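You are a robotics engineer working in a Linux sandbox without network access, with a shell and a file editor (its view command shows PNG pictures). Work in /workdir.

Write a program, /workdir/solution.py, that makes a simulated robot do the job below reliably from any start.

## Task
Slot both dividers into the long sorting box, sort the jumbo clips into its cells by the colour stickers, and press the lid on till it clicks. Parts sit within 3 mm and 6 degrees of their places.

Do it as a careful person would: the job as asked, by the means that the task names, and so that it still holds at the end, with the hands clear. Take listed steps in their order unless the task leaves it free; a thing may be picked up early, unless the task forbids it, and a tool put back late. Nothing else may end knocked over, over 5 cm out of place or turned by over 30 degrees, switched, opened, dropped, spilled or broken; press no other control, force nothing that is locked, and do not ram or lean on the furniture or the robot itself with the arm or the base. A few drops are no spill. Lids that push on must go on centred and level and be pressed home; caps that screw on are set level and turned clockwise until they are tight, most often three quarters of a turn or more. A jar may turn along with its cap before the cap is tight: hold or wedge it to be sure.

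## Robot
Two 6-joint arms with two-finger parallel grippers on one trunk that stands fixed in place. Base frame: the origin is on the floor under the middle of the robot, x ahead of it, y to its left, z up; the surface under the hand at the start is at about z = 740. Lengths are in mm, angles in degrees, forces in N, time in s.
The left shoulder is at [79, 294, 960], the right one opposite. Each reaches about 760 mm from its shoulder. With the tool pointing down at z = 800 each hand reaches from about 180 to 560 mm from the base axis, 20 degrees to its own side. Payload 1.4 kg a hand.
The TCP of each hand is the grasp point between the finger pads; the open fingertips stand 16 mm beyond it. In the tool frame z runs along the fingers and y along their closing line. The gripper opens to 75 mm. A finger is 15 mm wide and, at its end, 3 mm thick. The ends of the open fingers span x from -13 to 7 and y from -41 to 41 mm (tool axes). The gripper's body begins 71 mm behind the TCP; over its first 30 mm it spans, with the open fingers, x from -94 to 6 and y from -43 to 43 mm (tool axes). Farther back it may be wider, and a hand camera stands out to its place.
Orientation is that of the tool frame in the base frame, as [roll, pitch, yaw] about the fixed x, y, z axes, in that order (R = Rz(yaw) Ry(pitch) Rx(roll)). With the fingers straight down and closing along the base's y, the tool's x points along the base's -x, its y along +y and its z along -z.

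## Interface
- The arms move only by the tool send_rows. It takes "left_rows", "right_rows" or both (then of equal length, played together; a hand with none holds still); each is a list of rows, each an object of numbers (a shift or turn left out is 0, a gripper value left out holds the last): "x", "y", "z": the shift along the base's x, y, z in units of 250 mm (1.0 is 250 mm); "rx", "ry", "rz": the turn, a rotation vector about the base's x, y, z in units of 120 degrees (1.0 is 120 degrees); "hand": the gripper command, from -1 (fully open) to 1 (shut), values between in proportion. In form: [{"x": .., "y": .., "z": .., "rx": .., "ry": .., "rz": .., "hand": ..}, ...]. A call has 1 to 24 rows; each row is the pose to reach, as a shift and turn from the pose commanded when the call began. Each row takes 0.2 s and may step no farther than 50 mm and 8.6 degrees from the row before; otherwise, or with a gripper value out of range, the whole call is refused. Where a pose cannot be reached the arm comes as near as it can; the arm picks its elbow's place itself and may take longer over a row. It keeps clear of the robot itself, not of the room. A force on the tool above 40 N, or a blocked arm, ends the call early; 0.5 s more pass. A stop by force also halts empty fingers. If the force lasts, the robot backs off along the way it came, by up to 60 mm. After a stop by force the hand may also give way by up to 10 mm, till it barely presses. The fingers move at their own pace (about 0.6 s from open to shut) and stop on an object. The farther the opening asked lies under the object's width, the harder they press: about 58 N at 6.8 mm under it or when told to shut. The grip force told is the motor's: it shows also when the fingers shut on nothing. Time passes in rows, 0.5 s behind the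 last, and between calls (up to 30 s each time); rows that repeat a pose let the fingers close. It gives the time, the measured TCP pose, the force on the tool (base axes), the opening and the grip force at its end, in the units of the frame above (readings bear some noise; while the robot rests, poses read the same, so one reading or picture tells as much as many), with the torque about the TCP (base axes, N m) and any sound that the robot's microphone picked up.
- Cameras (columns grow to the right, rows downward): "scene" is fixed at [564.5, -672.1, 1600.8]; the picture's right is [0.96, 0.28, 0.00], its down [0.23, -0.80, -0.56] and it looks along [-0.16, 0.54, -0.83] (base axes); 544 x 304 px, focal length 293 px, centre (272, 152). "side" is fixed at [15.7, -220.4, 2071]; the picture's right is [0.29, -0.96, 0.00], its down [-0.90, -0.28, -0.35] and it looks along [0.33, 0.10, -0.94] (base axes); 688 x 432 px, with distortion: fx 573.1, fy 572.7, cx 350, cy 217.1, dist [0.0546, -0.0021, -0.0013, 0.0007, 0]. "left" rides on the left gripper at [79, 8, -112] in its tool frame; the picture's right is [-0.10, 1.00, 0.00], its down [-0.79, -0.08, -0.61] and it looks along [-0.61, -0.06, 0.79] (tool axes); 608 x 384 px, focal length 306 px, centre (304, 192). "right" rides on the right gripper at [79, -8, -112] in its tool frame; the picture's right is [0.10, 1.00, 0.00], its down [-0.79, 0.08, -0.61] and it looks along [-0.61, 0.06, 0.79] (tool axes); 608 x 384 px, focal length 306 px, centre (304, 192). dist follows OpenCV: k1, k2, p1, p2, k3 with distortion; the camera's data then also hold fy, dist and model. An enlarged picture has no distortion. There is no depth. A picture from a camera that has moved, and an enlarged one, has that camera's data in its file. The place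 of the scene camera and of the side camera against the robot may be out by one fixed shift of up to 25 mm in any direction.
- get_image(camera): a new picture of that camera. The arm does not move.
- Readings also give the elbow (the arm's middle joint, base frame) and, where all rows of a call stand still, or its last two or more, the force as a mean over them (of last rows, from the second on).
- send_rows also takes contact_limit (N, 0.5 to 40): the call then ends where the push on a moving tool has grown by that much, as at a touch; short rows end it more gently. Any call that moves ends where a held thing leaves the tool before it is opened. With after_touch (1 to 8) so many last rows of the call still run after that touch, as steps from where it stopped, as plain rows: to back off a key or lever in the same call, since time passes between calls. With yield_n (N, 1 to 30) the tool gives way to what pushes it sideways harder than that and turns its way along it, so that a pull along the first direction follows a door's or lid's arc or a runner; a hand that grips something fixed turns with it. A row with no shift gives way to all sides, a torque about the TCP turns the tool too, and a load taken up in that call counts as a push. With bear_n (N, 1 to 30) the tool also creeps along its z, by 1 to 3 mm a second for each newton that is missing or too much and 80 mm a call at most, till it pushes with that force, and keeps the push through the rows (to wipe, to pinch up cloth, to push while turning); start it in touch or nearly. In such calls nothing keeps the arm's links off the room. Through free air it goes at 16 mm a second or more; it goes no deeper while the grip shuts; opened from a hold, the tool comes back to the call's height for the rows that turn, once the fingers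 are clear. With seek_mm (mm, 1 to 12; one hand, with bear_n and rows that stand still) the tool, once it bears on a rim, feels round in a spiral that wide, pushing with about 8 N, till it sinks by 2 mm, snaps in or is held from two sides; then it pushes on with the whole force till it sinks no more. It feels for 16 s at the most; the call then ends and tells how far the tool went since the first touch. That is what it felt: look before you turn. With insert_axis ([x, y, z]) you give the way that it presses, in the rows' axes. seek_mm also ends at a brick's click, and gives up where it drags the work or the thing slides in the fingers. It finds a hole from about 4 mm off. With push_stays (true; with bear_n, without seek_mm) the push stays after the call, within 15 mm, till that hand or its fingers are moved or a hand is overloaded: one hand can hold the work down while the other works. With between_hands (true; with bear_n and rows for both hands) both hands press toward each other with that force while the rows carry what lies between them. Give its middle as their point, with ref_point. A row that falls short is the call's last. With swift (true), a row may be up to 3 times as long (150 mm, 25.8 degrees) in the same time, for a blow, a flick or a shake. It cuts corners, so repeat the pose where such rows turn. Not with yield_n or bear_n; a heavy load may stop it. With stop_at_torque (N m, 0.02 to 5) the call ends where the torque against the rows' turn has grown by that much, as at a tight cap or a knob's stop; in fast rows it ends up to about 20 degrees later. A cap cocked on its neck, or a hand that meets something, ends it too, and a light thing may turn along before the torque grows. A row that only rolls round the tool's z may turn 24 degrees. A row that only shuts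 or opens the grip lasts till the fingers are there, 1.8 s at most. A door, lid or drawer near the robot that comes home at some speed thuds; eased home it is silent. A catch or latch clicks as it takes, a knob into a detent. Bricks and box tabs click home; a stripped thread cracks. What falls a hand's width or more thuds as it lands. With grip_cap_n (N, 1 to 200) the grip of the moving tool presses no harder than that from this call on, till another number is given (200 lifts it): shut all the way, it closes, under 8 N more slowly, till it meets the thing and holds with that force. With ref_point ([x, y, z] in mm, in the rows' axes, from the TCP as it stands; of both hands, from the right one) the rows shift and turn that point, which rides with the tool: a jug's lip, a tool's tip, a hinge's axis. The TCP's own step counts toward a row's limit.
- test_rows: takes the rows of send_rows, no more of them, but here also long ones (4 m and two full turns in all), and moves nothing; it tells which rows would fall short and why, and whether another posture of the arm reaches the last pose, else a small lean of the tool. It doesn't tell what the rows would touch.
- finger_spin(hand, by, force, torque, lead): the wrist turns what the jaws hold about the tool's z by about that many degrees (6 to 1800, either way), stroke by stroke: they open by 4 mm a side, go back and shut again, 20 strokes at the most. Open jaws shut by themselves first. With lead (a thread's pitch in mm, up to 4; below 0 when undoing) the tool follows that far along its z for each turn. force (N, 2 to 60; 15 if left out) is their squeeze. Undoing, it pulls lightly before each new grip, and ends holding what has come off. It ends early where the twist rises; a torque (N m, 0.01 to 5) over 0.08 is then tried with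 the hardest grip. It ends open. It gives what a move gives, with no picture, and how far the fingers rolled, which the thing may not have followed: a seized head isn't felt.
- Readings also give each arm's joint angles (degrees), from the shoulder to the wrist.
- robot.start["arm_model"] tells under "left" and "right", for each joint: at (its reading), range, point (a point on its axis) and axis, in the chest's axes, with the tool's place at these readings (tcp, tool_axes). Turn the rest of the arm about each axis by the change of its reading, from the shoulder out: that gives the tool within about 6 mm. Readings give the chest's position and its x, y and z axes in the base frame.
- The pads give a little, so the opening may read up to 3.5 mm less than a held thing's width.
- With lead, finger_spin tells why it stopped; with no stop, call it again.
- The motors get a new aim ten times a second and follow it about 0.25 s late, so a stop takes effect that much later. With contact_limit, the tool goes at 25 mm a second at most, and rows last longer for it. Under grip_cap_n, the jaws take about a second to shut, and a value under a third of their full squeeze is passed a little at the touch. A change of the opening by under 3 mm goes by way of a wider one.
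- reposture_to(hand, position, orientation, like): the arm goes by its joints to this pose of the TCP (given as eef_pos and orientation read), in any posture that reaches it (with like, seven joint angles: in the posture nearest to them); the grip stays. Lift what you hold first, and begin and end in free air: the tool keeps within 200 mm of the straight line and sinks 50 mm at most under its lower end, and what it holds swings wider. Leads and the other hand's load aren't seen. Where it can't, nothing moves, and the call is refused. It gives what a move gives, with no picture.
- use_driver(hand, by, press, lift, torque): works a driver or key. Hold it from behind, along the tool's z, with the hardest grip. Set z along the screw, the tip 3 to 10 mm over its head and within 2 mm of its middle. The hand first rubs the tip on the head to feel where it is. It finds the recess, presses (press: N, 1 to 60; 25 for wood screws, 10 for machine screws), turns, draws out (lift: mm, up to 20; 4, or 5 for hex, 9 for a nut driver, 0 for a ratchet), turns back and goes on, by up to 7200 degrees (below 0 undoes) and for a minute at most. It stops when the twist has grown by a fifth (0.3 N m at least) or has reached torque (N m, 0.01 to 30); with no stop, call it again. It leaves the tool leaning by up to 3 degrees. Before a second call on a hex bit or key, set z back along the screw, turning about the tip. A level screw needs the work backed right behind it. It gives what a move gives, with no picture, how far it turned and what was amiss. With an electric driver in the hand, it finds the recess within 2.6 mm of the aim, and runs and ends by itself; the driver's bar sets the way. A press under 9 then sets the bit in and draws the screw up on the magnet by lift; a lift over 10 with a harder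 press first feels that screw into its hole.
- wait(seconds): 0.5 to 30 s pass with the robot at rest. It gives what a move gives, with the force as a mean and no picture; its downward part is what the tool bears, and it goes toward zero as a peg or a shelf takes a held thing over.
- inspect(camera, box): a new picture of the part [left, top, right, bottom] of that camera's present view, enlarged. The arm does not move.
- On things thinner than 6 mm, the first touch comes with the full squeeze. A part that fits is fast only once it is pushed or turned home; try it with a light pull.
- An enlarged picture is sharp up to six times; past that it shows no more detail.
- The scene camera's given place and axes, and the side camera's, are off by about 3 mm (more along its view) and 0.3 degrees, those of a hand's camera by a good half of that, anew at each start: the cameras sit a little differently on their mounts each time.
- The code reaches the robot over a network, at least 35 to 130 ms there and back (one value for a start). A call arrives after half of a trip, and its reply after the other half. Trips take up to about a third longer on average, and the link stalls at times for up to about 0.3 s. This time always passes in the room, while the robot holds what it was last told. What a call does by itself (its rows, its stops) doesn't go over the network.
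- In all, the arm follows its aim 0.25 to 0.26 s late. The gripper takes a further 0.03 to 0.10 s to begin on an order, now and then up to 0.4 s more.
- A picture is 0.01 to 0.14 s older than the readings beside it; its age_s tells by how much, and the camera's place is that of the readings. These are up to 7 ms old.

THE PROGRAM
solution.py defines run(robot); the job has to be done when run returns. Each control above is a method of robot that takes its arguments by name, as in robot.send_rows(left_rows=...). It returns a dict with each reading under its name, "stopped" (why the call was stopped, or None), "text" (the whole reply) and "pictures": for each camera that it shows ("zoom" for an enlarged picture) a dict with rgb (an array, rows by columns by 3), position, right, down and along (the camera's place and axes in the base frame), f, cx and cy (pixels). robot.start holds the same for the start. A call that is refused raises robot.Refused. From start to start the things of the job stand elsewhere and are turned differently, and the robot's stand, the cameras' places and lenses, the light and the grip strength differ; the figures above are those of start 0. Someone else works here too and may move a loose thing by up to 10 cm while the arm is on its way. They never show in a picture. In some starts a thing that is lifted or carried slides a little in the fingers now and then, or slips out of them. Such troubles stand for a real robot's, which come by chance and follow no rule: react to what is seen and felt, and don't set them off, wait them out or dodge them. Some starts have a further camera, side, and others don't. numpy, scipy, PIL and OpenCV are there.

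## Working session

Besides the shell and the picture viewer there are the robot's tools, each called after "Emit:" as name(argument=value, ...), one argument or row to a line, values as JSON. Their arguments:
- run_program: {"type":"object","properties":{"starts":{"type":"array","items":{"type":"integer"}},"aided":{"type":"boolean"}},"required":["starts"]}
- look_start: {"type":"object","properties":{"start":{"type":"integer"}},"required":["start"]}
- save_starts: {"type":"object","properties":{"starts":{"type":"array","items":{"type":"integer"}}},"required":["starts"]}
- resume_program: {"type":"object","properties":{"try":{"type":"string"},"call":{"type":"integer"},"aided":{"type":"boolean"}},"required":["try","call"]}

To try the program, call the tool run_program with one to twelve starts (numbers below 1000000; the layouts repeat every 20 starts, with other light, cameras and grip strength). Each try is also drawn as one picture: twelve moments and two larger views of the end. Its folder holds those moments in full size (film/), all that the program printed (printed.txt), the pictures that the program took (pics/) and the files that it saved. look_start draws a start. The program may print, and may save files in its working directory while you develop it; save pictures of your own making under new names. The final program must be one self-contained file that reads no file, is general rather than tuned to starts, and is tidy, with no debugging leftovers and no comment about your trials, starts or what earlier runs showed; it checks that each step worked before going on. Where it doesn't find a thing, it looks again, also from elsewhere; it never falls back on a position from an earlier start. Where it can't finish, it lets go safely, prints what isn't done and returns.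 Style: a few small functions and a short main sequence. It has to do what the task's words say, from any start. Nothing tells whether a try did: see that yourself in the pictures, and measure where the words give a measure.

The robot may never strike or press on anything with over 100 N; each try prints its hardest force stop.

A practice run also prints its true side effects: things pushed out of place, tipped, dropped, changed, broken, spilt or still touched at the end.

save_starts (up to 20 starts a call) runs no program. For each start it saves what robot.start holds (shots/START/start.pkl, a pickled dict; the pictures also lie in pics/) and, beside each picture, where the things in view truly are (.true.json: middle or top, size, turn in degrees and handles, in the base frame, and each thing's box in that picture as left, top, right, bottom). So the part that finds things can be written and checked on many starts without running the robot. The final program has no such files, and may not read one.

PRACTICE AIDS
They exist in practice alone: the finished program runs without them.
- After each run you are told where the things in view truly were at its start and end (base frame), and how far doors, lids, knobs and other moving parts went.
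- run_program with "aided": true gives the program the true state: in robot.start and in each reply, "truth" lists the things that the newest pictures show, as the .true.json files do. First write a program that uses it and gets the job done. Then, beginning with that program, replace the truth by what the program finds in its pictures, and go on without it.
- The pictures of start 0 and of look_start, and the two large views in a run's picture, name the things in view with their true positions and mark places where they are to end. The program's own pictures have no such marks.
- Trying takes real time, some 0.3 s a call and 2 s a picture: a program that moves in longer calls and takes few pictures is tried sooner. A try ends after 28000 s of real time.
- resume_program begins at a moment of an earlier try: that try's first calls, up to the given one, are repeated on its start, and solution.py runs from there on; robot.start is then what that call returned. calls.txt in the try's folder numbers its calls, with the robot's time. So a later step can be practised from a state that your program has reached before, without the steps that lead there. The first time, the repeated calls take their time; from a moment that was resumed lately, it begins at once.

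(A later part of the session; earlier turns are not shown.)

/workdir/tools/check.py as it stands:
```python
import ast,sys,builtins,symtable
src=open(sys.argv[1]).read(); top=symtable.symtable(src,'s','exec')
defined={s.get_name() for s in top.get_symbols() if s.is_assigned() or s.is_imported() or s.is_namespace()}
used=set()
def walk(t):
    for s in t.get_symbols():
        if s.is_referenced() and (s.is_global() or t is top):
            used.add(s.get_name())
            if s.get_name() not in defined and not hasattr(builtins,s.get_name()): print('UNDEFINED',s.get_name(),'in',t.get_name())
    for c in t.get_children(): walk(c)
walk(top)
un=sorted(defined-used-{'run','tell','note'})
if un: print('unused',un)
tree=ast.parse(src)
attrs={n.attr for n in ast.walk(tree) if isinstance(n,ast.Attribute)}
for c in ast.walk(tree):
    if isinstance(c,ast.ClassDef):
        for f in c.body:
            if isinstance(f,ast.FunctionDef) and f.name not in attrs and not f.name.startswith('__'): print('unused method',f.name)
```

View /workdir/tmp/a.png

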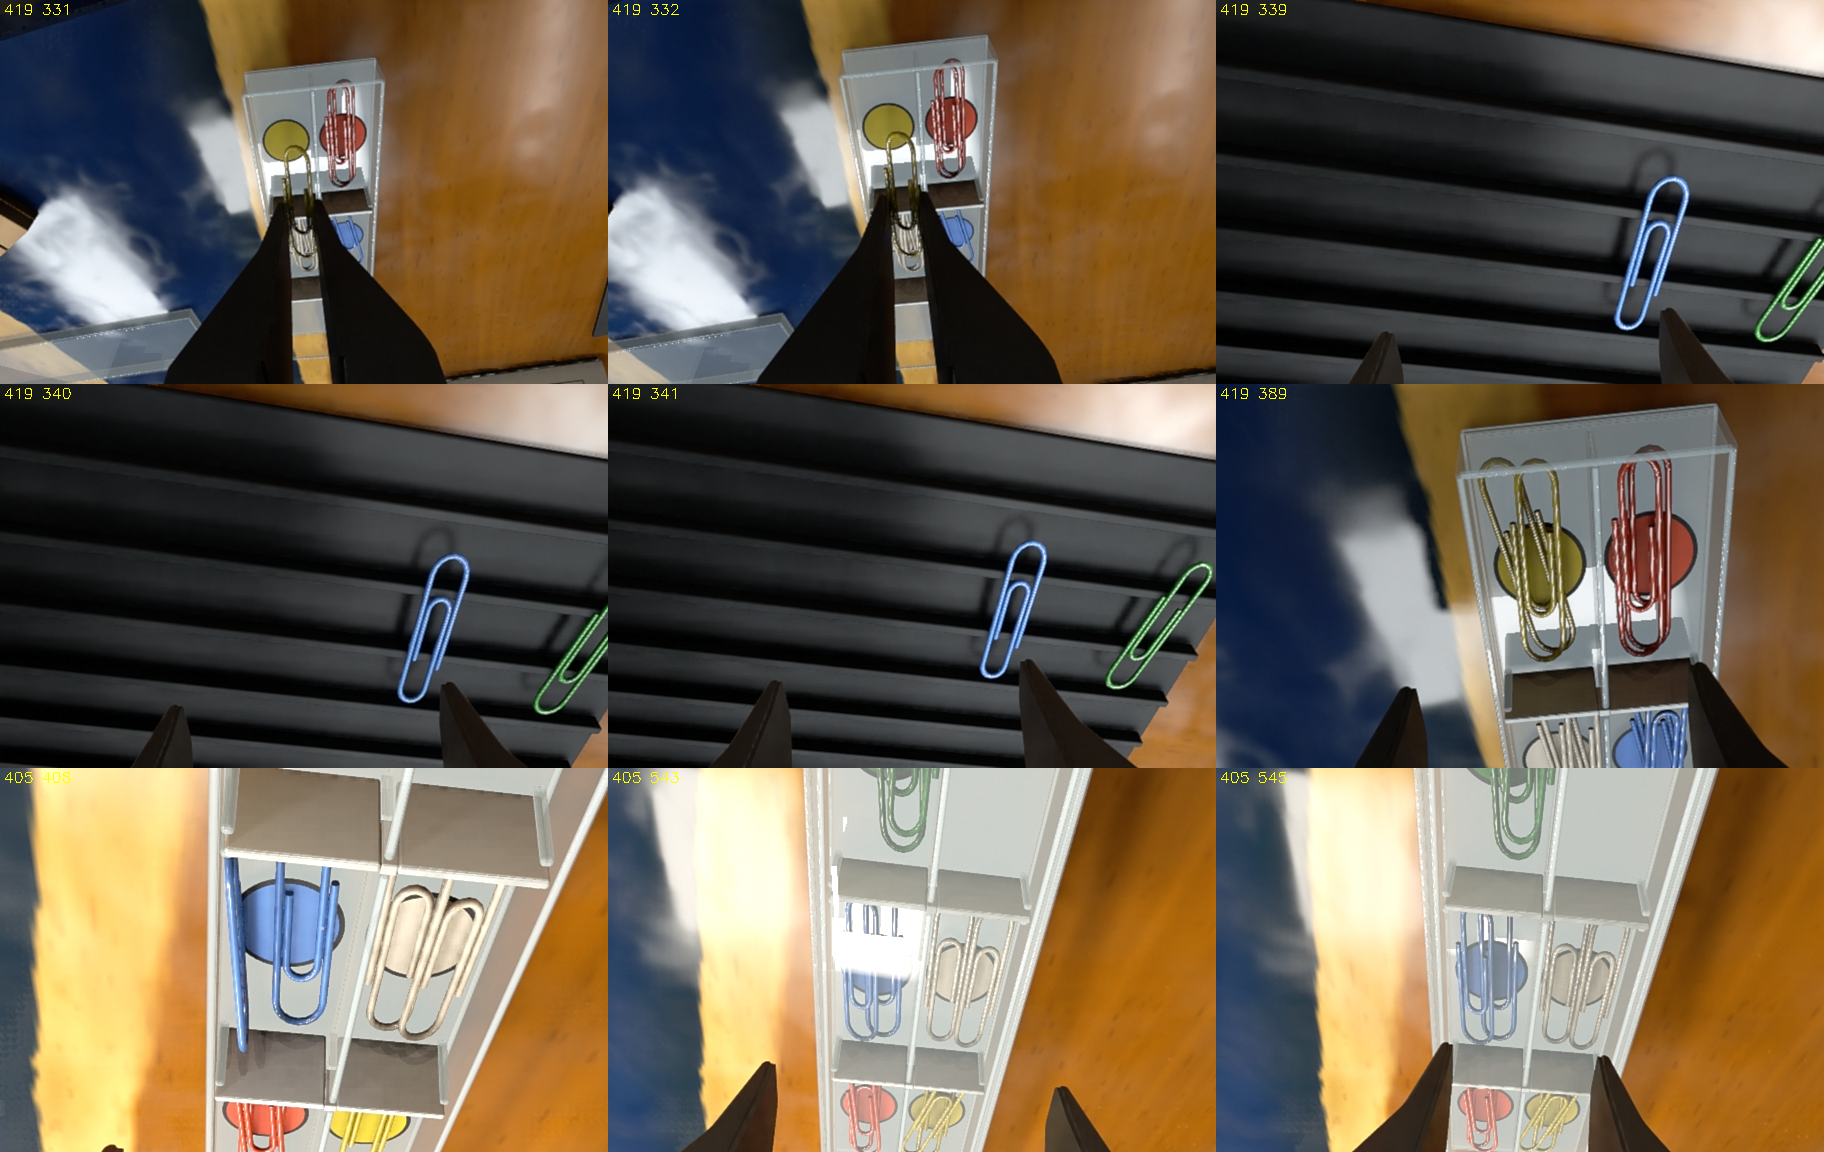

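```bash
cd /workdir && python tools/check.py solution.py; python -m py_compile solution.py && echo ok; grep -n "open(\|truth\|imwrite\|pickle\|np.load" solution.py; sed -n 1,18p solution.py
```

```text
ok
"""Slots two dividers into the sorting box, sorts the clips by the stickers' colours and presses the lid on.

Things are found by fitting their outlines to the hand cameras' pictures. The hand is lined up by sight
before it takes or places anything, and each step is checked by sight, grip or sound.
"""
from collections import namedtuple
from contextlib import suppress
from itertools import cycle, product

import cv2
import numpy as np
from numpy.linalg import inv, norm
from scipy.ndimage import gaussian_filter1d
from scipy.optimize import least_squares
from scipy.spatial.transform import Rotation

# ---------------------------------------------------------------- poses (4 x 4, mm and degrees)
```

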